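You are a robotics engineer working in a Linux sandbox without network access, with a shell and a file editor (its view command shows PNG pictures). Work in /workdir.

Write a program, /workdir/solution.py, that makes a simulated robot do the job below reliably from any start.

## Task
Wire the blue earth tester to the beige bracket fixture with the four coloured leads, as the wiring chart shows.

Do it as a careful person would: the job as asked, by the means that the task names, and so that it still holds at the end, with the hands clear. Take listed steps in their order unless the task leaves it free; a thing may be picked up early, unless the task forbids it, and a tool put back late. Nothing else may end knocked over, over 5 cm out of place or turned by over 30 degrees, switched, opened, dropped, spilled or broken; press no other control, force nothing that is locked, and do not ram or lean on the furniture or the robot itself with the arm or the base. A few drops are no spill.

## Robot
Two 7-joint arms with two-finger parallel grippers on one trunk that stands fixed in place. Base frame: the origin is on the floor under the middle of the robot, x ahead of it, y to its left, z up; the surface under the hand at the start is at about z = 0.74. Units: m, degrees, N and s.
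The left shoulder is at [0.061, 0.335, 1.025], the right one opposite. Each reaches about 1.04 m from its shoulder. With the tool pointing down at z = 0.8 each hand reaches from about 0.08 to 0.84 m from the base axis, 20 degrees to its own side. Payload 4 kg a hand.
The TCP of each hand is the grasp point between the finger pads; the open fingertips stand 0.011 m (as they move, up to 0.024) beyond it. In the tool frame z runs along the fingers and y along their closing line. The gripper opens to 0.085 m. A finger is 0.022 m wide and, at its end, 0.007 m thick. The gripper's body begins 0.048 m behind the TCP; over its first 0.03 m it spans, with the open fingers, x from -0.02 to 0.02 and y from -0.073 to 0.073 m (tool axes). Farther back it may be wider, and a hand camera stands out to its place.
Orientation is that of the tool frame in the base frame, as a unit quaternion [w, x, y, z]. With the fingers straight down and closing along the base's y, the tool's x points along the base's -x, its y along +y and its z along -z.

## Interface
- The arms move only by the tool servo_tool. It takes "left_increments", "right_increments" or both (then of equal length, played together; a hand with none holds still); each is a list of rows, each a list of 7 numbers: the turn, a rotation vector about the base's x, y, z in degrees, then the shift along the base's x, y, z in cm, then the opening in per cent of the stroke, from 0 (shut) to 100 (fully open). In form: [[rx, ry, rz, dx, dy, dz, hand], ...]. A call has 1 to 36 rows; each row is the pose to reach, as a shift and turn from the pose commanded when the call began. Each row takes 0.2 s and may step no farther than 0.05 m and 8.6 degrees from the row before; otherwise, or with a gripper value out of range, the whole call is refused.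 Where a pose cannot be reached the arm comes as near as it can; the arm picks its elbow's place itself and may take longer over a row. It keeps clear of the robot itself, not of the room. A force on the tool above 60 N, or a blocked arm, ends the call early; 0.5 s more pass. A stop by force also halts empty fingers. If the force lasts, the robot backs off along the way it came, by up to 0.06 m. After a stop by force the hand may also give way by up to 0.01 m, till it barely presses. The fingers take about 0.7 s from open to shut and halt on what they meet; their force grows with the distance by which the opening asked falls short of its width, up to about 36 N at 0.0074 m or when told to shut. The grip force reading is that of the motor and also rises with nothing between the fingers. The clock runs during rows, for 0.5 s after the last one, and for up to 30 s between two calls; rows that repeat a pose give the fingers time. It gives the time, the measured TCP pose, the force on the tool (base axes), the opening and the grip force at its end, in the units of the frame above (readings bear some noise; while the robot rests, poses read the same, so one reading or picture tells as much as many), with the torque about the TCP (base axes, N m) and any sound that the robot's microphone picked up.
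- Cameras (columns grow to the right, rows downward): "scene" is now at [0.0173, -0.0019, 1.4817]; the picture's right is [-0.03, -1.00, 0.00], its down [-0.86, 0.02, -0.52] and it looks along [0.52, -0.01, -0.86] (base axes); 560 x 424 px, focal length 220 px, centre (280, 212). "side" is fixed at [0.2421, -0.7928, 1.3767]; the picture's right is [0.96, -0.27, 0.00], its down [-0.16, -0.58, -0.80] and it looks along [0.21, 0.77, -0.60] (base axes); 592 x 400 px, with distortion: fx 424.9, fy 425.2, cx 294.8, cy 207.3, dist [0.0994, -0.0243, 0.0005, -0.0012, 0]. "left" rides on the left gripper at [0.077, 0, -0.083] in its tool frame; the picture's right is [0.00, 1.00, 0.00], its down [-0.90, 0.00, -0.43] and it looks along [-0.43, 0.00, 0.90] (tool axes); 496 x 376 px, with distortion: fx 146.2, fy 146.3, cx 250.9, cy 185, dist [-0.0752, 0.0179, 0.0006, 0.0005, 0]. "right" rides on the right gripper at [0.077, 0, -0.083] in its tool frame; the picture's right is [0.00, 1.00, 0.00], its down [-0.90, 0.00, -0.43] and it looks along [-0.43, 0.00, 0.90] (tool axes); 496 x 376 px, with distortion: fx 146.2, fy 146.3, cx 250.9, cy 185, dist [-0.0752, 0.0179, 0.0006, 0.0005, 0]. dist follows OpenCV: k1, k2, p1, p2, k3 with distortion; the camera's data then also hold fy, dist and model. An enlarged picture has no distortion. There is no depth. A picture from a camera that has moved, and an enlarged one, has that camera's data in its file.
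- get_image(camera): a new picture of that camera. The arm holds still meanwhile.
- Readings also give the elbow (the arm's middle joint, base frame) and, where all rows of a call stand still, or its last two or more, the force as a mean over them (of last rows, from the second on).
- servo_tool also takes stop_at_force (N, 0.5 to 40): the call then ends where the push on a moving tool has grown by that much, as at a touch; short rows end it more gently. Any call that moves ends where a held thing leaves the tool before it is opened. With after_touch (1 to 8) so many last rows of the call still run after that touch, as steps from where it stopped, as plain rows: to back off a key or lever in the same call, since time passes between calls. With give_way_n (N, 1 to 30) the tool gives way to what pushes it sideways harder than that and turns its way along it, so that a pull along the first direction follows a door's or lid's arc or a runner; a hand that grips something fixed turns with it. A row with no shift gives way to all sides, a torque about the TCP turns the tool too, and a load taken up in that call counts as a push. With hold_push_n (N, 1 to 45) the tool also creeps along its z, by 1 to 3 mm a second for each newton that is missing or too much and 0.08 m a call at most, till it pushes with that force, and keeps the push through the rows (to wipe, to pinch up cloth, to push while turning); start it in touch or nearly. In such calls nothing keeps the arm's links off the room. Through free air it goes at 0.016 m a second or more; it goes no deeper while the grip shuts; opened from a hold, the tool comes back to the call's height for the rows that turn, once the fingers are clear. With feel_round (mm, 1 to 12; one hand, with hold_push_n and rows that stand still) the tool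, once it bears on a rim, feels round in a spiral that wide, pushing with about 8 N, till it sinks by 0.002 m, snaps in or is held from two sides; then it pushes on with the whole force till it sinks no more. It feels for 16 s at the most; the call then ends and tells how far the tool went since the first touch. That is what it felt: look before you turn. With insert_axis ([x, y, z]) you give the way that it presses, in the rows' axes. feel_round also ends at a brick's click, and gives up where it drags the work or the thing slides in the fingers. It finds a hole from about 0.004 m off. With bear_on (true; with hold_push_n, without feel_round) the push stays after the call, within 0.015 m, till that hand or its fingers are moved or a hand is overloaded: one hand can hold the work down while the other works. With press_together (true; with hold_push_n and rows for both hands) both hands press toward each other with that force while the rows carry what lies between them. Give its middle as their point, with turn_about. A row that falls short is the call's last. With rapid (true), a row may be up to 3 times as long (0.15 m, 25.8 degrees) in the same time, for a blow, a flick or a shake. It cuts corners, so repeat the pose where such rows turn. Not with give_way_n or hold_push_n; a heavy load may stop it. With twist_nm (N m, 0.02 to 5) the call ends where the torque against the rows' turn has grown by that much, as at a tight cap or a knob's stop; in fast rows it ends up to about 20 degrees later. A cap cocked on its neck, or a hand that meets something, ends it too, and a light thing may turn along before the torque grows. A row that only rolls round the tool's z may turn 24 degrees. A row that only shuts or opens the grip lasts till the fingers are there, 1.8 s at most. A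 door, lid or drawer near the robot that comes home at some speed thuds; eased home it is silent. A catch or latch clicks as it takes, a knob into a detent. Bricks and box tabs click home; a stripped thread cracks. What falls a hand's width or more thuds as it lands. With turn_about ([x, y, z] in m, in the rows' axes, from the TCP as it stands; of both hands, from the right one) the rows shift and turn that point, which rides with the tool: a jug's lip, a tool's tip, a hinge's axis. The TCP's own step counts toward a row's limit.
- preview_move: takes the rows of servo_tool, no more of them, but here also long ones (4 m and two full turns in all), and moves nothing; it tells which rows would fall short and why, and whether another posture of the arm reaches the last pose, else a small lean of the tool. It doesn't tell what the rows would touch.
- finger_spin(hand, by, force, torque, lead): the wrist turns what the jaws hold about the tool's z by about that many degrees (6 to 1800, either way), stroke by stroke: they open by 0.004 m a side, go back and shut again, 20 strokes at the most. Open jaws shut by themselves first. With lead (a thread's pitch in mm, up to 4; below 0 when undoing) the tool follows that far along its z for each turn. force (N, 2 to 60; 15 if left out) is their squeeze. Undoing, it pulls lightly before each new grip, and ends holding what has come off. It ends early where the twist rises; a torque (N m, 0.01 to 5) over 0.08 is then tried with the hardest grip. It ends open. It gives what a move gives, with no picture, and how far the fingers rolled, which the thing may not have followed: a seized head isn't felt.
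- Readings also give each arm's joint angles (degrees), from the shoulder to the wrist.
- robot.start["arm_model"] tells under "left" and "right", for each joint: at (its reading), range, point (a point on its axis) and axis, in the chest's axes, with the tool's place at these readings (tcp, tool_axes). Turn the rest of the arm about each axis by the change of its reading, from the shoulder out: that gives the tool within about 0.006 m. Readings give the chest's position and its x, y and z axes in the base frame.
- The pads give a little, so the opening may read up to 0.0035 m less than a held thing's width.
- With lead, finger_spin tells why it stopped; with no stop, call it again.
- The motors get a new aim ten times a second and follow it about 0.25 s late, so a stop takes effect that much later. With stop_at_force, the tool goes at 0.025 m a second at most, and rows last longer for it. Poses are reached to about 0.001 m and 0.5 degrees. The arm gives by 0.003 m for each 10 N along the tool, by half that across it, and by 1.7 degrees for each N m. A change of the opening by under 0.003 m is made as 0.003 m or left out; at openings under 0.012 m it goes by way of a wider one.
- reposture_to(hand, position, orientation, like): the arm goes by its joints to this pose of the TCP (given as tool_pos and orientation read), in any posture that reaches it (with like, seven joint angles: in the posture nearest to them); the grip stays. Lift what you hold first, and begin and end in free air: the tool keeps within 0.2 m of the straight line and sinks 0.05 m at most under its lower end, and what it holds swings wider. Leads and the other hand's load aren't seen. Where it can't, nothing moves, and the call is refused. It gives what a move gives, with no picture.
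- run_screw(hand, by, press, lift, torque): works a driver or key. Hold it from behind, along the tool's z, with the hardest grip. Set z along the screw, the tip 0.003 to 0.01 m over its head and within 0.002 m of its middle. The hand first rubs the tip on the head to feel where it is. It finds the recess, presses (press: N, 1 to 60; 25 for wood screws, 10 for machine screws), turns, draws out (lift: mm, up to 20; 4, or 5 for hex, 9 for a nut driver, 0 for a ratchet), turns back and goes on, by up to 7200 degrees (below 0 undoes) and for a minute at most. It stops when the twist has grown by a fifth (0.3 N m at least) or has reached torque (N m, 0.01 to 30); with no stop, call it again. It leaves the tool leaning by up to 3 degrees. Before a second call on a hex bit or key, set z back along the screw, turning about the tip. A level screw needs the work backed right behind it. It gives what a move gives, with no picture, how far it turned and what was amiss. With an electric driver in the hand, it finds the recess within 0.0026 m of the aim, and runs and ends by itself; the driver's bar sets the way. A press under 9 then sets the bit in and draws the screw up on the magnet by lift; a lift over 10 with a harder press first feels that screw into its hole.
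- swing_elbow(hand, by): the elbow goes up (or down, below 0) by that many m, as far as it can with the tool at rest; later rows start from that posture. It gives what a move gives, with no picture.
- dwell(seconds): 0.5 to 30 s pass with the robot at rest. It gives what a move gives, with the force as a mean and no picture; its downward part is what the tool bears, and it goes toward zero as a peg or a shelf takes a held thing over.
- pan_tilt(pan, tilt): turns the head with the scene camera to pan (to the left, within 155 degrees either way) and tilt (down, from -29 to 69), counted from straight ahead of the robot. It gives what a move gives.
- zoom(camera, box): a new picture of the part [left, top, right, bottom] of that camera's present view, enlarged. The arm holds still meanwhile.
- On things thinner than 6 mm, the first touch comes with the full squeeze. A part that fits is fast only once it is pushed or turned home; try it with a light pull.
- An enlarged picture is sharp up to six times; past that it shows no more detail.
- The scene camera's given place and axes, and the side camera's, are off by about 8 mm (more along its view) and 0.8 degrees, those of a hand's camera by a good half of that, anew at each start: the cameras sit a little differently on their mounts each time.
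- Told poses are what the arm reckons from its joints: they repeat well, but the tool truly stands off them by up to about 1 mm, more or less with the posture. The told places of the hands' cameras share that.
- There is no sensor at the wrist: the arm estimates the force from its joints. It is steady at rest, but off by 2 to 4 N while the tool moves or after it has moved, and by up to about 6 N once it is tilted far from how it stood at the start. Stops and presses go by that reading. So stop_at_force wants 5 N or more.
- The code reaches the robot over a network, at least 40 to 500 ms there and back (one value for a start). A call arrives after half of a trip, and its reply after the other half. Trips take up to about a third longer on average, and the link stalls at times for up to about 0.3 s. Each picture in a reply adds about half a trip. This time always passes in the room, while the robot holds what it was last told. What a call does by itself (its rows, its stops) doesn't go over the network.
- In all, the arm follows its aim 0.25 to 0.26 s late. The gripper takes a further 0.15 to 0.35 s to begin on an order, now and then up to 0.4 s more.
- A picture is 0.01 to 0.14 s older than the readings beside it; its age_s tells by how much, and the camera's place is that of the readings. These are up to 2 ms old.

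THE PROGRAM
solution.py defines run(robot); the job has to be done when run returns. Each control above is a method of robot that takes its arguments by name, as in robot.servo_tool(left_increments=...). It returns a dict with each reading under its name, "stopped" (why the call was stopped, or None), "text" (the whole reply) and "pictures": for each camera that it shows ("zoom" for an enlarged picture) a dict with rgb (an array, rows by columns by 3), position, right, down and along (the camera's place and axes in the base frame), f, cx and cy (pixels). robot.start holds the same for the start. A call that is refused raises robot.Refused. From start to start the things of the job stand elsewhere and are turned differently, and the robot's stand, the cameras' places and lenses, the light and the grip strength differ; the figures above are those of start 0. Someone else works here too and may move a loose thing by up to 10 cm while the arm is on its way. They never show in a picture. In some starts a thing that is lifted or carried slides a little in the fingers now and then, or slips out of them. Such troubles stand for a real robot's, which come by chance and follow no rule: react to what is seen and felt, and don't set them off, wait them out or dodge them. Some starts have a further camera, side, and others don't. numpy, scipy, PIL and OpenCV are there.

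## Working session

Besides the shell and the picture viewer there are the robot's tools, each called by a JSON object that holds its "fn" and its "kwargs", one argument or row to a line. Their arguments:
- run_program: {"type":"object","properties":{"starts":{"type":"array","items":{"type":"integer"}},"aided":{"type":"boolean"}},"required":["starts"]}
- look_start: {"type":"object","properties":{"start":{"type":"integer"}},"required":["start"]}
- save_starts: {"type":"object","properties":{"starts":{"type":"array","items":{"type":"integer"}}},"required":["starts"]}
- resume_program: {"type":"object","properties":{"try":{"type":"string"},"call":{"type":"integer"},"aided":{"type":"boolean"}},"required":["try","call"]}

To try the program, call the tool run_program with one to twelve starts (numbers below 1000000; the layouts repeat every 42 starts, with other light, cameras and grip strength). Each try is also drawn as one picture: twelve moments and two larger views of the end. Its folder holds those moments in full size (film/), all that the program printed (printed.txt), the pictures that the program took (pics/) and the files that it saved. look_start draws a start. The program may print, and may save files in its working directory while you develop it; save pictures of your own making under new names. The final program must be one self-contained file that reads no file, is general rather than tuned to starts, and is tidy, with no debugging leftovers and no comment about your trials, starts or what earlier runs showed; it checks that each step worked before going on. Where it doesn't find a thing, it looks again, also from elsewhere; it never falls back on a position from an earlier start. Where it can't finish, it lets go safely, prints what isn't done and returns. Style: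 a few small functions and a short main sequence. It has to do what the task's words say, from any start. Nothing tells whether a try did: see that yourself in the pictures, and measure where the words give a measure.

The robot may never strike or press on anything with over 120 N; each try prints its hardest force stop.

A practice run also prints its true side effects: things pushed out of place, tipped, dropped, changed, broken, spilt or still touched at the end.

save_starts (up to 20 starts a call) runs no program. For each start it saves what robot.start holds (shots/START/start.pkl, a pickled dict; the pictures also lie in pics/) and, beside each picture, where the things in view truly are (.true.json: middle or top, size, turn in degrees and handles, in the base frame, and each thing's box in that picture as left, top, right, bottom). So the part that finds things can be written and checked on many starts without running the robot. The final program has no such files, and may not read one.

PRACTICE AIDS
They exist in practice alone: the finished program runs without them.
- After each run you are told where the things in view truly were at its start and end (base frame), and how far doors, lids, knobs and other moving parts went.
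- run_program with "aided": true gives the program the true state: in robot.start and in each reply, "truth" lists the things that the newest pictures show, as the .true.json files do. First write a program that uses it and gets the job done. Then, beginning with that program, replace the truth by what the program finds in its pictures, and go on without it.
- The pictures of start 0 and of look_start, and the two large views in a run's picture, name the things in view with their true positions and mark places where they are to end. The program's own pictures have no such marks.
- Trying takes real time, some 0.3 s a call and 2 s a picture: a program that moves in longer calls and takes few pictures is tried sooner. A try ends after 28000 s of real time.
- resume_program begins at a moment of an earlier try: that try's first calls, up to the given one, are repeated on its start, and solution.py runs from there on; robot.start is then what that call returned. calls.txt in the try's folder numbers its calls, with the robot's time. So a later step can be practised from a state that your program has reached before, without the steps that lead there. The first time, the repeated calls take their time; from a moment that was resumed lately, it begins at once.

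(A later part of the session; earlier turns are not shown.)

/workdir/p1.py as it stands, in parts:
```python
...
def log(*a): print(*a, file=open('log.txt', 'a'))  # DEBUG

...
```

{"fn": "run_program", "kwargs": {
  "starts": [36,37,38,39,40,41,1,4,6,7,9,10]
}}

```text
start 36: the program ran to its end; ended at 803 s after 407 calls; force stops 0; side effects: none; picture: runs/021_start36/film.png
truly, at the start (base frame, m): red test lead middle [0.359, -0.045, 0.743]; red plug middle [0.378, 0.208, 0.746], turned -20.0 degrees; red plug middle [0.375, -0.299, 0.746], turned -160.0 degrees; yellow test lead middle [0.467, -0.049, 0.742]; yellow plug middle [0.485, 0.254, 0.746], turned -20.0 degrees; yellow plug middle [0.486, -0.353, 0.746], turned -160.0 degrees; green test lead middle [0.281, 0.011, 0.743]; green plug middle [0.287, 0.215, 0.746], turned -16.0 degrees; green plug middle [0.313, -0.191, 0.746], turned -156.0 degrees; blue test lead middle [0.525, 0.04, 0.743]; blue plug middle [0.554, 0.293, 0.746], turned -22.0 degrees; blue plug middle [0.535, -0.214, 0.746], turned -162.0 degrees
truly, at the end (base frame, m): red test lead middle [0.494, 0.052, 0.772]; red plug middle [0.573, 0.253, 0.785], turned -89.0 degrees; red plug middle [0.573, -0.149, 0.785], turned -90.0 degrees; yellow test lead middle [0.469, -0.026, 0.756]; yellow plug middle [0.573, 0.201, 0.785], turned -90.0 degrees; yellow plug middle [0.573, -0.253, 0.785], turned -90.0 degrees; green test lead middle [0.48, 0.025, 0.77]; green plug middle [0.573, 0.149, 0.785], turned -90.0 degrees; green plug middle [0.573, -0.097, 0.785], turned -90.0 degrees; blue test lead middle [0.461, -0.057, 0.758]; blue plug middle [0.573, 0.097, 0.785], turned -90.0 degrees; blue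 plug middle [0.573, -0.201, 0.785], turned -90.0 degrees; ring gauge middle [0.325, -0.79, 0.751], turned -90.0 degrees; thick pin gauge middle [0.32, -0.86, 0.762], turned -90.0 degrees; block gauge middle [0.32, -0.935, 0.752], turned -12.0 degrees
All four leads are wired as the chart shows.

start 37: the program ran to its end; ended at 646 s after 387 calls; force stops 0; side effects: none; picture: runs/021_start37/film.png
truly, at the start (base frame, m): red test lead middle [0.412, -0.014, 0.743]; red plug middle [0.43, 0.24, 0.746], turned -20.0 degrees; red plug middle [0.429, -0.268, 0.746], turned -160.0 degrees; yellow test lead middle [0.499, -0.081, 0.742]; yellow plug middle [0.56, 0.217, 0.746], turned -28.0 degrees; yellow plug middle [0.474, -0.384, 0.746], turned -168.0 degrees; green test lead middle [0.318, 0.059, 0.743]; green plug middle [0.338, 0.262, 0.746], turned -20.0 degrees; green plug middle [0.336, -0.146, 0.746], turned -160.0 degrees; blue test lead middle [0.568, -0.114, 0.743]; blue plug middle [0.582, 0.14, 0.746], turned -19.0 degrees; blue plug middle [0.592, -0.367, 0.746], turned -159.0 degrees
truly, at the end (base frame, m): red test lead middle [0.544, 0.002, 0.771]; red plug middle [0.623, 0.203, 0.785], turned -89.0 degrees; red plug middle [0.623, -0.199, 0.785], turned -90.0 degrees; yellow test lead middle [0.518, -0.075, 0.756]; yellow plug middle [0.623, 0.151, 0.785], turned -90.0 degrees; yellow plug middle [0.623, -0.303, 0.785], turned -90.0 degrees; green test lead middle [0.53, -0.025, 0.769]; green plug middle [0.623, 0.099, 0.785], turned -90.0 degrees; green plug middle [0.623, -0.147, 0.785], turned -90.0 degrees; blue test lead middle [0.511, -0.097, 0.758]; blue plug middle [0.623, 0.047, 0.785],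 turned -90.0 degrees; blue plug middle [0.623, -0.251, 0.785], turned -90.0 degrees; ring gauge middle [0.375, -0.84, 0.751], turned -90.0 degrees; thick pin gauge middle [0.37, -0.91, 0.762], turned -90.0 degrees
All four leads are wired as the chart shows.

start 38: the program ran to its end; ended at 555 s after 351 calls; force stops 0; side effects: none; picture: runs/021_start38/film.png
truly, at the start (base frame, m): red test lead middle [0.516, -0.104, 0.743]; red plug middle [0.532, 0.15, 0.746], turned -20.0 degrees; red plug middle [0.536, -0.358, 0.746], turned -160.0 degrees; yellow test lead middle [0.613, -0.097, 0.742]; yellow plug middle [0.649, 0.205, 0.746], turned -23.0 degrees; yellow plug middle [0.613, -0.401, 0.746], turned -163.0 degrees; green test lead middle [0.437, 0.022, 0.743]; green plug middle [0.466, 0.224, 0.746], turned -23.0 degrees; green plug middle [0.445, -0.183, 0.746], turned -163.0 degrees; blue test lead middle [0.598, 0.061, 0.743]; blue plug middle [0.649, 0.311, 0.746], turned -27.0 degrees; blue plug middle [0.584, -0.193, 0.746], turned -167.0 degrees
truly, at the end (base frame, m): red test lead middle [0.645, 0.002, 0.772]; red plug middle [0.723, 0.203, 0.785], turned -90.0 degrees; red plug middle [0.723, -0.199, 0.785], turned -90.0 degrees; yellow test lead middle [0.618, -0.077, 0.757]; yellow plug middle [0.723, 0.151, 0.785], turned -90.0 degrees; yellow plug middle [0.723, -0.303, 0.785], turned -90.0 degrees; green test lead middle [0.63, -0.025, 0.769]; green plug middle [0.723, 0.099, 0.785], turned -90.0 degrees; green plug middle [0.723, -0.147, 0.785], turned -90.0 degrees; blue test lead middle [0.611, -0.096, 0.757]; blue plug middle [0.723, 0.047, 0.785], turned -90.0 degrees; blue plug middle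 [0.723, -0.251, 0.785], turned -90.0 degrees; ring gauge middle [0.475, -0.84, 0.751], turned -90.0 degrees
All four leads are wired as the chart shows.

start 39: the program ran to its end; ended at 815 s after 467 calls; force stops 0; side effects: none; picture: runs/021_start39/film.png
truly, at the start (base frame, m): red test lead middle [0.337, -0.179, 0.743]; red plug middle [0.378, 0.072, 0.746], turned -25.0 degrees; red plug middle [0.334, -0.434, 0.746], turned -163.0 degrees; yellow test lead middle [0.506, -0.017, 0.742]; yellow plug middle [0.512, 0.287, 0.746], turned -18.0 degrees; yellow plug middle [0.537, -0.32, 0.746], turned -158.0 degrees; green test lead middle [0.339, -0.108, 0.744]; green plug middle [0.328, 0.089, 0.746], turned -19.0 degrees; green plug middle [0.451, -0.26, 0.747], turned -111.0 degrees; blue test lead middle [0.406, -0.091, 0.743]; blue plug middle [0.425, 0.163, 0.746], turned -20.0 degrees; blue plug middle [0.424, -0.345, 0.746], turned -160.0 degrees
truly, at the end (base frame, m): red test lead middle [0.491, -0.099, 0.769]; red plug middle [0.573, 0.103, 0.785], turned -89.0 degrees; red plug middle [0.573, -0.299, 0.785], turned -90.0 degrees; yellow test lead middle [0.469, -0.174, 0.756]; yellow plug middle [0.573, 0.051, 0.785], turned -90.0 degrees; yellow plug middle [0.573, -0.403, 0.785], turned -90.0 degrees; green test lead middle [0.489, -0.126, 0.768]; green plug middle [0.573, -0.001, 0.785], turned 90.0 degrees; green plug middle [0.573, -0.247, 0.785], turned 90.0 degrees; blue test lead middle [0.46, -0.2, 0.757]; blue plug middle [0.573, -0.053, 0.785], turned -90.0 degrees; blue plug middle [0.573, -0.351, 0.785], turned -90.0 degrees; piercing punch middle [0.485, 0.806, 0.768], turned -90.0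 degrees; ring gauge middle [0.325, -0.94, 0.751], turned -90.0 degrees; piercing punch middle [0.485, 0.854, 0.768], turned -90.0 degrees
Trying again: the green plug sits too deep in the fingers
All four leads are wired as the chart shows.

start 40: the program ran to its end; ended at 644 s after 371 calls; force stops 0; side effects: none; picture: runs/021_start40/film.png
truly, at the start (base frame, m): red test lead middle [0.417, -0.154, 0.743]; red plug middle [0.404, 0.096, 0.746], turned -14.0 degrees; red plug middle [0.481, -0.397, 0.746], turned -150.0 degrees; yellow test lead middle [0.533, -0.213, 0.743]; yellow plug middle [0.618, 0.076, 0.746], turned -31.0 degrees; yellow plug middle [0.493, -0.509, 0.746], turned -170.0 degrees; green test lead middle [0.429, -0.09, 0.743]; green plug middle [0.472, 0.107, 0.746], turned -28.0 degrees; green plug middle [0.406, -0.292, 0.746], turned -171.0 degrees; blue test lead middle [0.516, -0.189, 0.743]; blue plug middle [0.524, 0.066, 0.746], turned -19.0 degrees; blue plug middle [0.543, -0.445, 0.746], turned -166.0 degrees
truly, at the end (base frame, m): red test lead middle [0.593, -0.15, 0.771]; red plug middle [0.673, 0.053, 0.785], turned -89.0 degrees; red plug middle [0.673, -0.349, 0.785], turned -91.0 degrees; yellow test lead middle [0.567, -0.227, 0.757]; yellow plug middle [0.673, 0.001, 0.785], turned -90.0 degrees; yellow plug middle [0.673, -0.453, 0.785], turned -90.0 degrees; green test lead middle [0.583, -0.165, 0.772]; green plug middle [0.673, -0.051, 0.785], turned -90.0 degrees; green plug middle [0.673, -0.297, 0.785], turned -90.0 degrees; blue test lead middle [0.561, -0.248, 0.757]; blue plug middle [0.673, -0.103, 0.785], turned -90.0 degrees; blue plug middle [0.673, -0.401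, 0.785], turned -90.0 degrees
All four leads are wired as the chart shows.

start 41: the program ran to its end; ended at 625 s after 336 calls; force stops 0; side effects: none; picture: runs/021_start41/film.png
truly, at the start (base frame, m): red test lead middle [0.447, 0.021, 0.743]; red plug middle [0.446, 0.276, 0.746], turned -16.0 degrees; red plug middle [0.482, -0.231, 0.746], turned -156.0 degrees; yellow test lead middle [0.57, 0.027, 0.742]; yellow plug middle [0.576, 0.331, 0.746], turned -18.0 degrees; yellow plug middle [0.6, -0.276, 0.746], turned -158.0 degrees; green test lead middle [0.411, -0.076, 0.743]; green plug middle [0.435, 0.127, 0.746], turned -22.0 degrees; green plug middle [0.424, -0.28, 0.746], turned -162.0 degrees; blue test lead middle [0.502, -0.106, 0.743]; blue plug middle [0.526, 0.147, 0.746], turned -21.0 degrees; blue plug middle [0.515, -0.36, 0.746], turned -161.0 degrees
truly, at the end (base frame, m): red test lead middle [0.595, 0.002, 0.771]; red plug middle [0.673, 0.203, 0.785], turned -90.0 degrees; red plug middle [0.673, -0.199, 0.785], turned -90.0 degrees; yellow test lead middle [0.567, -0.076, 0.757]; yellow plug middle [0.673, 0.151, 0.785], turned -90.0 degrees; yellow plug middle [0.673, -0.303, 0.785], turned -90.0 degrees; green test lead middle [0.58, -0.024, 0.768]; green plug middle [0.673, 0.099, 0.785], turned -90.0 degrees; green plug middle [0.673, -0.147, 0.785], turned -90.0 degrees; blue test lead middle [0.559, -0.1, 0.758]; blue plug middle [0.673, 0.047, 0.785], turned -90.0 degrees; blue plug middle [0.673, -0.251, 0.785], turned -90.0 degrees; ring gauge middle [0.425, -0.84, 0.751], turned -90.0 degrees; thick pin gauge middle [0.42, -0.91, 0.762], turned -90.0 degrees
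All four leads are wired as the chart shows.

start 1: the program ran to its end; ended at 647 s after 392 calls; force stops 0; side effects: none; picture: runs/021_start1/film.png
truly, at the start (base frame, m): red test lead middle [0.362, -0.152, 0.743]; red plug middle [0.379, 0.102, 0.746], turned -20.0 degrees; red plug middle [0.38, -0.406, 0.746], turned -160.0 degrees; yellow test lead middle [0.478, -0.117, 0.742]; yellow plug middle [0.473, 0.187, 0.746], turned -16.0 degrees; yellow plug middle [0.52, -0.419, 0.746], turned -156.0 degrees; green test lead middle [0.283, -0.167, 0.743]; green plug middle [0.309, 0.036, 0.746], turned -22.0 degrees; green plug middle [0.294, -0.372, 0.746], turned -162.0 degrees; blue test lead middle [0.421, -0.201, 0.743]; blue plug middle [0.432, 0.053, 0.746], turned -18.0 degrees; blue plug middle [0.447, -0.455, 0.746], turned -158.0 degrees
truly, at the end (base frame, m): red test lead middle [0.494, -0.098, 0.771]; red plug middle [0.573, 0.103, 0.785], turned -89.0 degrees; red plug middle [0.573, -0.299, 0.785], turned -90.0 degrees; yellow test lead middle [0.466, -0.177, 0.758]; yellow plug middle [0.573, 0.051, 0.785], turned -90.0 degrees; yellow plug middle [0.573, -0.403, 0.785], turned -90.0 degrees; green test lead middle [0.48, -0.125, 0.768]; green plug middle [0.573, -0.001, 0.785], turned -90.0 degrees; green plug middle [0.573, -0.247, 0.785], turned -90.0 degrees; blue test lead middle [0.46, -0.202, 0.758]; blue plug middle [0.573, -0.053, 0.785], turned -90.0 degrees; blue plug middle [0.573, -0.351, 0.785], turned -90.0 degrees; piercing punch middle [0.485, 0.806, 0.768], turned -90.0 degrees; ring gauge middle [0.325, -0.94, 0.751], turned -90.0 degrees; piercing punch middle [0.485, 0.854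, 0.768], turned -90.0 degrees
All four leads are wired as the chart shows.

start 4: the program ran to its end; ended at 641 s after 373 calls; force stops 0; side effects: none; picture: runs/021_start4/film.png
truly, at the start (base frame, m): red test lead middle [0.386, -0.187, 0.743]; red plug middle [0.433, 0.063, 0.746], turned -27.0 degrees; red plug middle [0.375, -0.441, 0.746], turned -167.0 degrees; yellow test lead middle [0.574, -0.232, 0.742]; yellow plug middle [0.566, 0.072, 0.746], turned -15.0 degrees; yellow plug middle [0.619, -0.533, 0.746], turned -155.0 degrees; green test lead middle [0.345, -0.059, 0.743]; green plug middle [0.384, 0.142, 0.746], turned -26.0 degrees; green plug middle [0.344, -0.264, 0.746], turned -166.0 degrees; blue test lead middle [0.512, -0.208, 0.743]; blue plug middle [0.495, 0.046, 0.746], turned -12.0 degrees; blue plug middle [0.567, -0.457, 0.746], turned -152.0 degrees
truly, at the end (base frame, m): red test lead middle [0.545, -0.098, 0.771]; red plug middle [0.623, 0.103, 0.785], turned -89.0 degrees; red plug middle [0.623, -0.299, 0.785], turned -90.0 degrees; yellow test lead middle [0.518, -0.174, 0.758]; yellow plug middle [0.623, 0.051, 0.785], turned -90.0 degrees; yellow plug middle [0.623, -0.403, 0.785], turned -90.0 degrees; green test lead middle [0.53, -0.126, 0.768]; green plug middle [0.623, -0.001, 0.785], turned -90.0 degrees; green plug middle [0.623, -0.247, 0.785], turned -90.0 degrees; blue test lead middle [0.51, -0.2, 0.757]; blue plug middle [0.623, -0.053, 0.785], turned -90.0 degrees; blue plug middle [0.623, -0.351, 0.785], turned -90.0 degrees; ring gauge middle [0.375, -0.94, 0.751], turned -90.0 degrees; piercing punch middle [0.535, 0.806, 0.768], turned -90.0 degrees
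All four leads are wired as the chart shows.

start 6: the program ran to its end; ended at 729 s after 406 calls; force stops 0; side effects: none; picture: runs/021_start6/film.png
truly, at the start (base frame, m): red test lead middle [0.313, -0.114, 0.743]; red plug middle [0.323, 0.14, 0.746], turned -18.0 degrees; red plug middle [0.339, -0.367, 0.746], turned -158.0 degrees; yellow test lead middle [0.434, -0.1, 0.742]; yellow plug middle [0.433, 0.205, 0.746], turned -16.0 degrees; yellow plug middle [0.472, -0.402, 0.746], turned -156.0 degrees; green test lead middle [0.235, -0.097, 0.743]; green plug middle [0.266, 0.105, 0.746], turned -23.0 degrees; green plug middle [0.242, -0.302, 0.746], turned -163.0 degrees; blue test lead middle [0.489, -0.033, 0.743]; blue plug middle [0.544, 0.216, 0.746], turned -28.0 degrees; blue plug middle [0.471, -0.286, 0.746], turned -168.0 degrees
truly, at the end (base frame, m): red test lead middle [0.445, -0.097, 0.771]; red plug middle [0.523, 0.103, 0.785], turned -90.0 degrees; red plug middle [0.523, -0.299, 0.785], turned -91.0 degrees; yellow test lead middle [0.417, -0.177, 0.757]; yellow plug middle [0.523, 0.051, 0.785], turned -90.0 degrees; yellow plug middle [0.523, -0.403, 0.785], turned -90.0 degrees; green test lead middle [0.43, -0.125, 0.768]; green plug middle [0.523, -0.001, 0.785], turned -90.0 degrees; green plug middle [0.523, -0.247, 0.785], turned -90.0 degrees; blue test lead middle [0.408, -0.202, 0.763]; blue plug middle [0.523, -0.053, 0.785], turned 90.0 degrees; blue plug middle [0.523, -0.351, 0.785], turned 90.0 degrees; piercing punch middle [0.435, 0.806, 0.768], turned -90.0 degrees; piercing punch middle [0.435, 0.854, 0.768], turned -90.0 degrees
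All four leads are wired as the chart shows.

start 7: the program ran to its end; ended at 677 s after 403 calls; force stops 0; side effects: none; picture: runs/021_start7/film.png
truly, at the start (base frame, m): red test lead middle [0.463, -0.122, 0.743]; red plug middle [0.474, 0.132, 0.746], turned -19.0 degrees; red plug middle [0.487, -0.375, 0.746], turned -159.0 degrees; yellow test lead middle [0.54, -0.029, 0.742]; yellow plug middle [0.511, 0.274, 0.746], turned -11.0 degrees; yellow plug middle [0.605, -0.326, 0.746], turned -151.0 degrees; green test lead middle [0.395, 0.004, 0.743]; green plug middle [0.409, 0.208, 0.746], turned -19.0 degrees; green plug middle [0.418, -0.199, 0.746], turned -159.0 degrees; blue test lead middle [0.608, -0.216, 0.745]; blue plug middle [0.63, 0.039, 0.746], turned -19.0 degrees; blue plug middle [0.641, -0.468, 0.746], turned -159.0 degrees
truly, at the end (base frame, m): red test lead middle [0.593, -0.047, 0.77]; red plug middle [0.673, 0.153, 0.785], turned -89.0 degrees; red plug middle [0.673, -0.249, 0.785], turned -90.0 degrees; yellow test lead middle [0.569, -0.132, 0.763]; yellow plug middle [0.673, 0.101, 0.785], turned -90.0 degrees; yellow plug middle [0.673, -0.353, 0.785], turned -90.0 degrees; green test lead middle [0.579, -0.075, 0.77]; green plug middle [0.673, 0.049, 0.785], turned -90.0 degrees; green plug middle [0.673, -0.197, 0.785], turned -90.0 degrees; blue test lead middle [0.559, -0.16, 0.757]; blue plug middle [0.673, -0.003, 0.785], turned -90.0 degrees; blue plug middle [0.673, -0.301, 0.785], turned -90.0 degrees; ring gauge middle [0.425, -0.89, 0.751], turned -90.0 degrees
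All four leads are wired as the chart shows.

start 9: the program ran to its end; ended at 735 s after 436 calls; force stops 0; side effects: none; picture: runs/021_start9/film.png
truly, at the start (base frame, m): red test lead middle [0.462, -0.062, 0.743]; red plug middle [0.475, 0.191, 0.746], turned -19.0 degrees; red plug middle [0.484, -0.316, 0.746], turned -159.0 degrees; yellow test lead middle [0.603, 0.072, 0.742]; yellow plug middle [0.603, 0.376, 0.746], turned -17.0 degrees; yellow plug middle [0.639, -0.231, 0.746], turned -157.0 degrees; green test lead middle [0.392, 0.016, 0.743]; green plug middle [0.405, 0.22, 0.746], turned -19.0 degrees; green plug middle [0.416, -0.187, 0.746], turned -158.0 degrees; blue test lead middle [0.528, 0.043, 0.743]; blue plug middle [0.57, 0.294, 0.746], turned -25.0 degrees; blue plug middle [0.523, -0.212, 0.746], turned -165.0 degrees
truly, at the end (base frame, m): red test lead middle [0.593, 0.004, 0.77]; red plug middle [0.673, 0.203, 0.785], turned -89.0 degrees; red plug middle [0.673, -0.199, 0.785], turned -90.0 degrees; yellow test lead middle [0.57, -0.082, 0.76]; yellow plug middle [0.673, 0.151, 0.785], turned 90.0 degrees; yellow plug middle [0.673, -0.303, 0.785], turned 90.0 degrees; green test lead middle [0.58, -0.025, 0.768]; green plug middle [0.673, 0.099, 0.785], turned -90.0 degrees; green plug middle [0.673, -0.147, 0.785], turned -90.0 degrees; blue test lead middle [0.564, -0.092, 0.757]; blue plug middle [0.673, 0.047, 0.785], turned -90.0 degrees; blue plug middle [0.673, -0.251, 0.785], turned -90.0 degrees; ring gauge middle [0.425, -0.84, 0.751], turned -90.0 degrees; thick pin gauge middle [0.42, -0.91, 0.762], turned -90.0 degrees
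All four leads are wired as the chart shows.

start 10: the program ran to its end; ended at 752 s after 432 calls; force stops 0; side effects: none; picture: runs/021_start10/film.png
truly, at the start (base frame, m): red test lead middle [0.359, -0.042, 0.743]; red plug middle [0.368, 0.212, 0.747], turned -18.0 degrees; red plug middle [0.386, -0.295, 0.746], turned -158.0 degrees; yellow test lead middle [0.382, 0.036, 0.742]; yellow plug middle [0.346, 0.338, 0.746], turned -10.0 degrees; yellow plug middle [0.454, -0.26, 0.746], turned -150.0 degrees; green test lead middle [0.301, -0.158, 0.743]; green plug middle [0.32, 0.045, 0.746], turned -20.0 degrees; green plug middle [0.32, -0.363, 0.746], turned -160.0 degrees; blue test lead middle [0.495, -0.162, 0.743]; blue plug middle [0.514, 0.092, 0.746], turned -20.0 degrees; blue plug middle [0.514, -0.415, 0.746], turned -160.0 degrees
truly, at the end (base frame, m): red test lead middle [0.495, -0.048, 0.77]; red plug middle [0.573, 0.153, 0.785], turned -90.0 degrees; red plug middle [0.573, -0.249, 0.785], turned -91.0 degrees; yellow test lead middle [0.466, -0.125, 0.761]; yellow plug middle [0.573, 0.101, 0.785], turned -90.0 degrees; yellow plug middle [0.573, -0.353, 0.785], turned -90.0 degrees; green test lead middle [0.481, -0.074, 0.767]; green plug middle [0.573, 0.049, 0.785], turned -90.0 degrees; green plug middle [0.573, -0.197, 0.785], turned -90.0 degrees; blue test lead middle [0.46, -0.15, 0.756]; blue plug middle [0.573, -0.003, 0.785], turned -90.0 degrees; blue plug middle [0.573, -0.301, 0.785], turned -90.0 degrees; ring gauge middle [0.325, -0.89, 0.751], turned -90.0 degrees; thick pin gauge middle [0.32, -0.96, 0.762], turned -90.0 degrees; piercing punch middle [0.485, 0.856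, 0.768], turned -90.0 degrees; piercing punch middle [0.485, 0.904, 0.768], turned -90.0 degrees
Trying again: the yellow plug doesn't lie free
All four leads are wired as the chart shows.
```

```bash
cd /workdir
python3 - <<'E'
import glob,re,numpy as np
np.set_printoptions(precision=2,suppress=True,linewidth=200)
num=lambda l:[float(x) for x in re.findall(r'-?\d+\.?\d*',l)]
A=[];B=[]
for d in sorted(glob.glob('runs/019_*')+glob.glob('runs/02[01]_*')):
    T=open(d+'/log.txt').read().split('\n')
    H=np.array([num(l) for l in T if 'home?' in l])
    if len(H)!=16: print(d,len(H)); continue
    A+=list(H[:8]);B+=list(H[8:])
for M in (np.array(A),np.array(B)): print(len(M),M.min(0),M.mean(0),M.max(0),M.std(0))
E
python3 summ.py 021 | grep -v SHORT | cut -c1-250; python3 summ.py 021 39 10 -v | grep TROUBLE | cut -c1-700; grep -B12 -A3 TROUBLE runs/021_start39/log.txt
```

```text
runs/019_start24 0
280 [-1.   -1.6  -1.8  -0.8  -1.8   0.94] [ 0.88  0.03 -0.79 -0.01 -0.36  1.  ] [2.4 0.7 0.2 1.2 2.2 1. ] [0.48 0.35 0.34 0.3  0.56 0.01]
280 [-1.2  -1.5  -1.8  -1.   -1.4   0.92] [ 0.83  0.02 -0.75 -0.01 -0.29  1.  ] [2.2 0.8 0.3 1.5 0.9 1. ] [0.49 0.36 0.35 0.34 0.47 0.01]
### 021_start1 rows 0.9 sight ['17', '16'] aims 8 lays 015/10 015/-10 | maxF 24.0 side 4.0 depth 16.3 home 0.4 1.7
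### 021_start4 rows 0.88 sight ['19', '17'] aims 8 lays 015/-10 210/0 | maxF 22.0 side 4.0 depth 16.3 home 0.5 1.2
### 021_start6 rows 0.88 sight ['16', '17'] aims 8 lays 015/10 250/0 027/10 015/0 | maxF 24.0 side 4.0 depth 16.0 home 0.7 2.0
### 021_start7 rows 0.89 sight ['17', '17'] aims 8 lays 015/-20 015/0 015/20 | maxF 22.0 side 5.0 depth 16.1 home 0.3 1.6
### 021_start9 rows 0.87 sight ['17', '17'] aims 8 lays 150/0 150/0 015/0 015/0 015/0 | maxF 24.0 side 4.0 depth 16.2 home 0.6 2.0
### 021_start10 rows 0.87 sight ['17', '17'] aims 8 lays 230/0 015/0 190/0 015/0 | maxF 21.0 side 4.0 depth 16.0 home 0.2 1.5
   == 234 yellow fixture 1 [ 0.427 -0.207 0.746] -90 True 6 | TROUBLE the yellow plug doesn't lie free
### 021_start36 rows 0.88 sight ['16', '18'] aims 8 lays 027/20 140/0 220/0 015/0 | maxF 22.0 side 4.0 depth 16.2 home 0.2 1.3
### 021_start37 rows 0.91 sight ['18', '18'] aims 8 lays 015/-20 015/20 015/10 | maxF 22.0 side 4.0 depth 16.1 home 0.1 1.5
### 021_start38 rows 0.88 sight ['17', '17'] aims 8 lays 015/0 | maxF 26.0 side 5.0 depth 16.0 home 0.6 1.4
### 021_start39 rows 0.89 sight ['17', '18'] aims 8 lays 027/20 090/0 015/0 015/0 | maxF 23.0 side 4.0 depth 16.0 home 0.2 1.4
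   == 423 green tester 0 [0.329 0.01 0.746] 70 True 4 | TROUBLE the green plug sits too deep in the fingers
### 021_start40 rows 0.89 sight ['16', '18'] aims 8 lays 015/-10 | maxF 26.0 side 4.0 depth 16.1 home -1.2 1.8
### 021_start41 rows 0.92 sight ['16', '18'] aims 8 lays  | maxF 22.0 side 5.0 depth 16.0 home 0.3 1.3
   == 234 yellow fixture 1 [ 0.427 -0.207 0.746] -90 True 6 | fit [ 0.4258 -0.2066 0.7449] [-0.099 -0.994 -0.038] 1.0 | TROUBLE the yellow plug doesn't lie free
   == 423 green tester 0 [0.329 0.01 0.746] 70 True 4 | fit [0.3279 0.014 0.7436] [0.277 0.96 0.047] 1.0 | width 0.0123 41.7 [-0.2 0.3 -0.2] [-0.3 0.5 -0.1] | held [-14.6 1.1 23.4] [0. 8.2] 0.98 0.0123 | held [-14.3 0.9 23.4] [0. 8.4] 1.0 0.0123 | TROUBLE the green plug sits too deep in the fingers
      eased [15.8  0.1  0.3] [-1. -1.  1.] False
      home? [ 0.6  0.  -0.5] [-0.4 -0.3] 0.99
== 389 green fixture 0 [ 0.475 -0.276  0.746] -30 True 4
      lay right 0.090 roll 0 [ 0.399 -0.228  0.764] -48 [ 0.354 -0.33   0.764] -63
      beside -1.4 29
      width 0.0033 41.9 [-0.1  0.3  0.4] [ 0.5 -0.8  1.8]
== 423 green tester 0 [0.329 0.01  0.746] 70 True 4
      scene-hand [1.1 7.8 0. ] 0
      fit [0.3279 0.014  0.7436] [0.277 0.96  0.047] 1.0
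      width 0.0123 41.7 [-0.2  0.3 -0.2] [-0.3  0.5 -0.1]
      held [-14.6   1.1  23.4] [0.  8.2] 0.98 0.0123
      held [-14.3   0.9  23.4] [0.  8.4] 1.0 0.0123
   TROUBLE the green plug sits too deep in the fingers
== 480 green tester 1 [0.329 0.013 0.746] 70 True 4
      lay left 0.015 roll 0 [ 0.324 -0.001  0.768] 70 [0.318 0.092 0.768] 45
      beside 1.5 80
```

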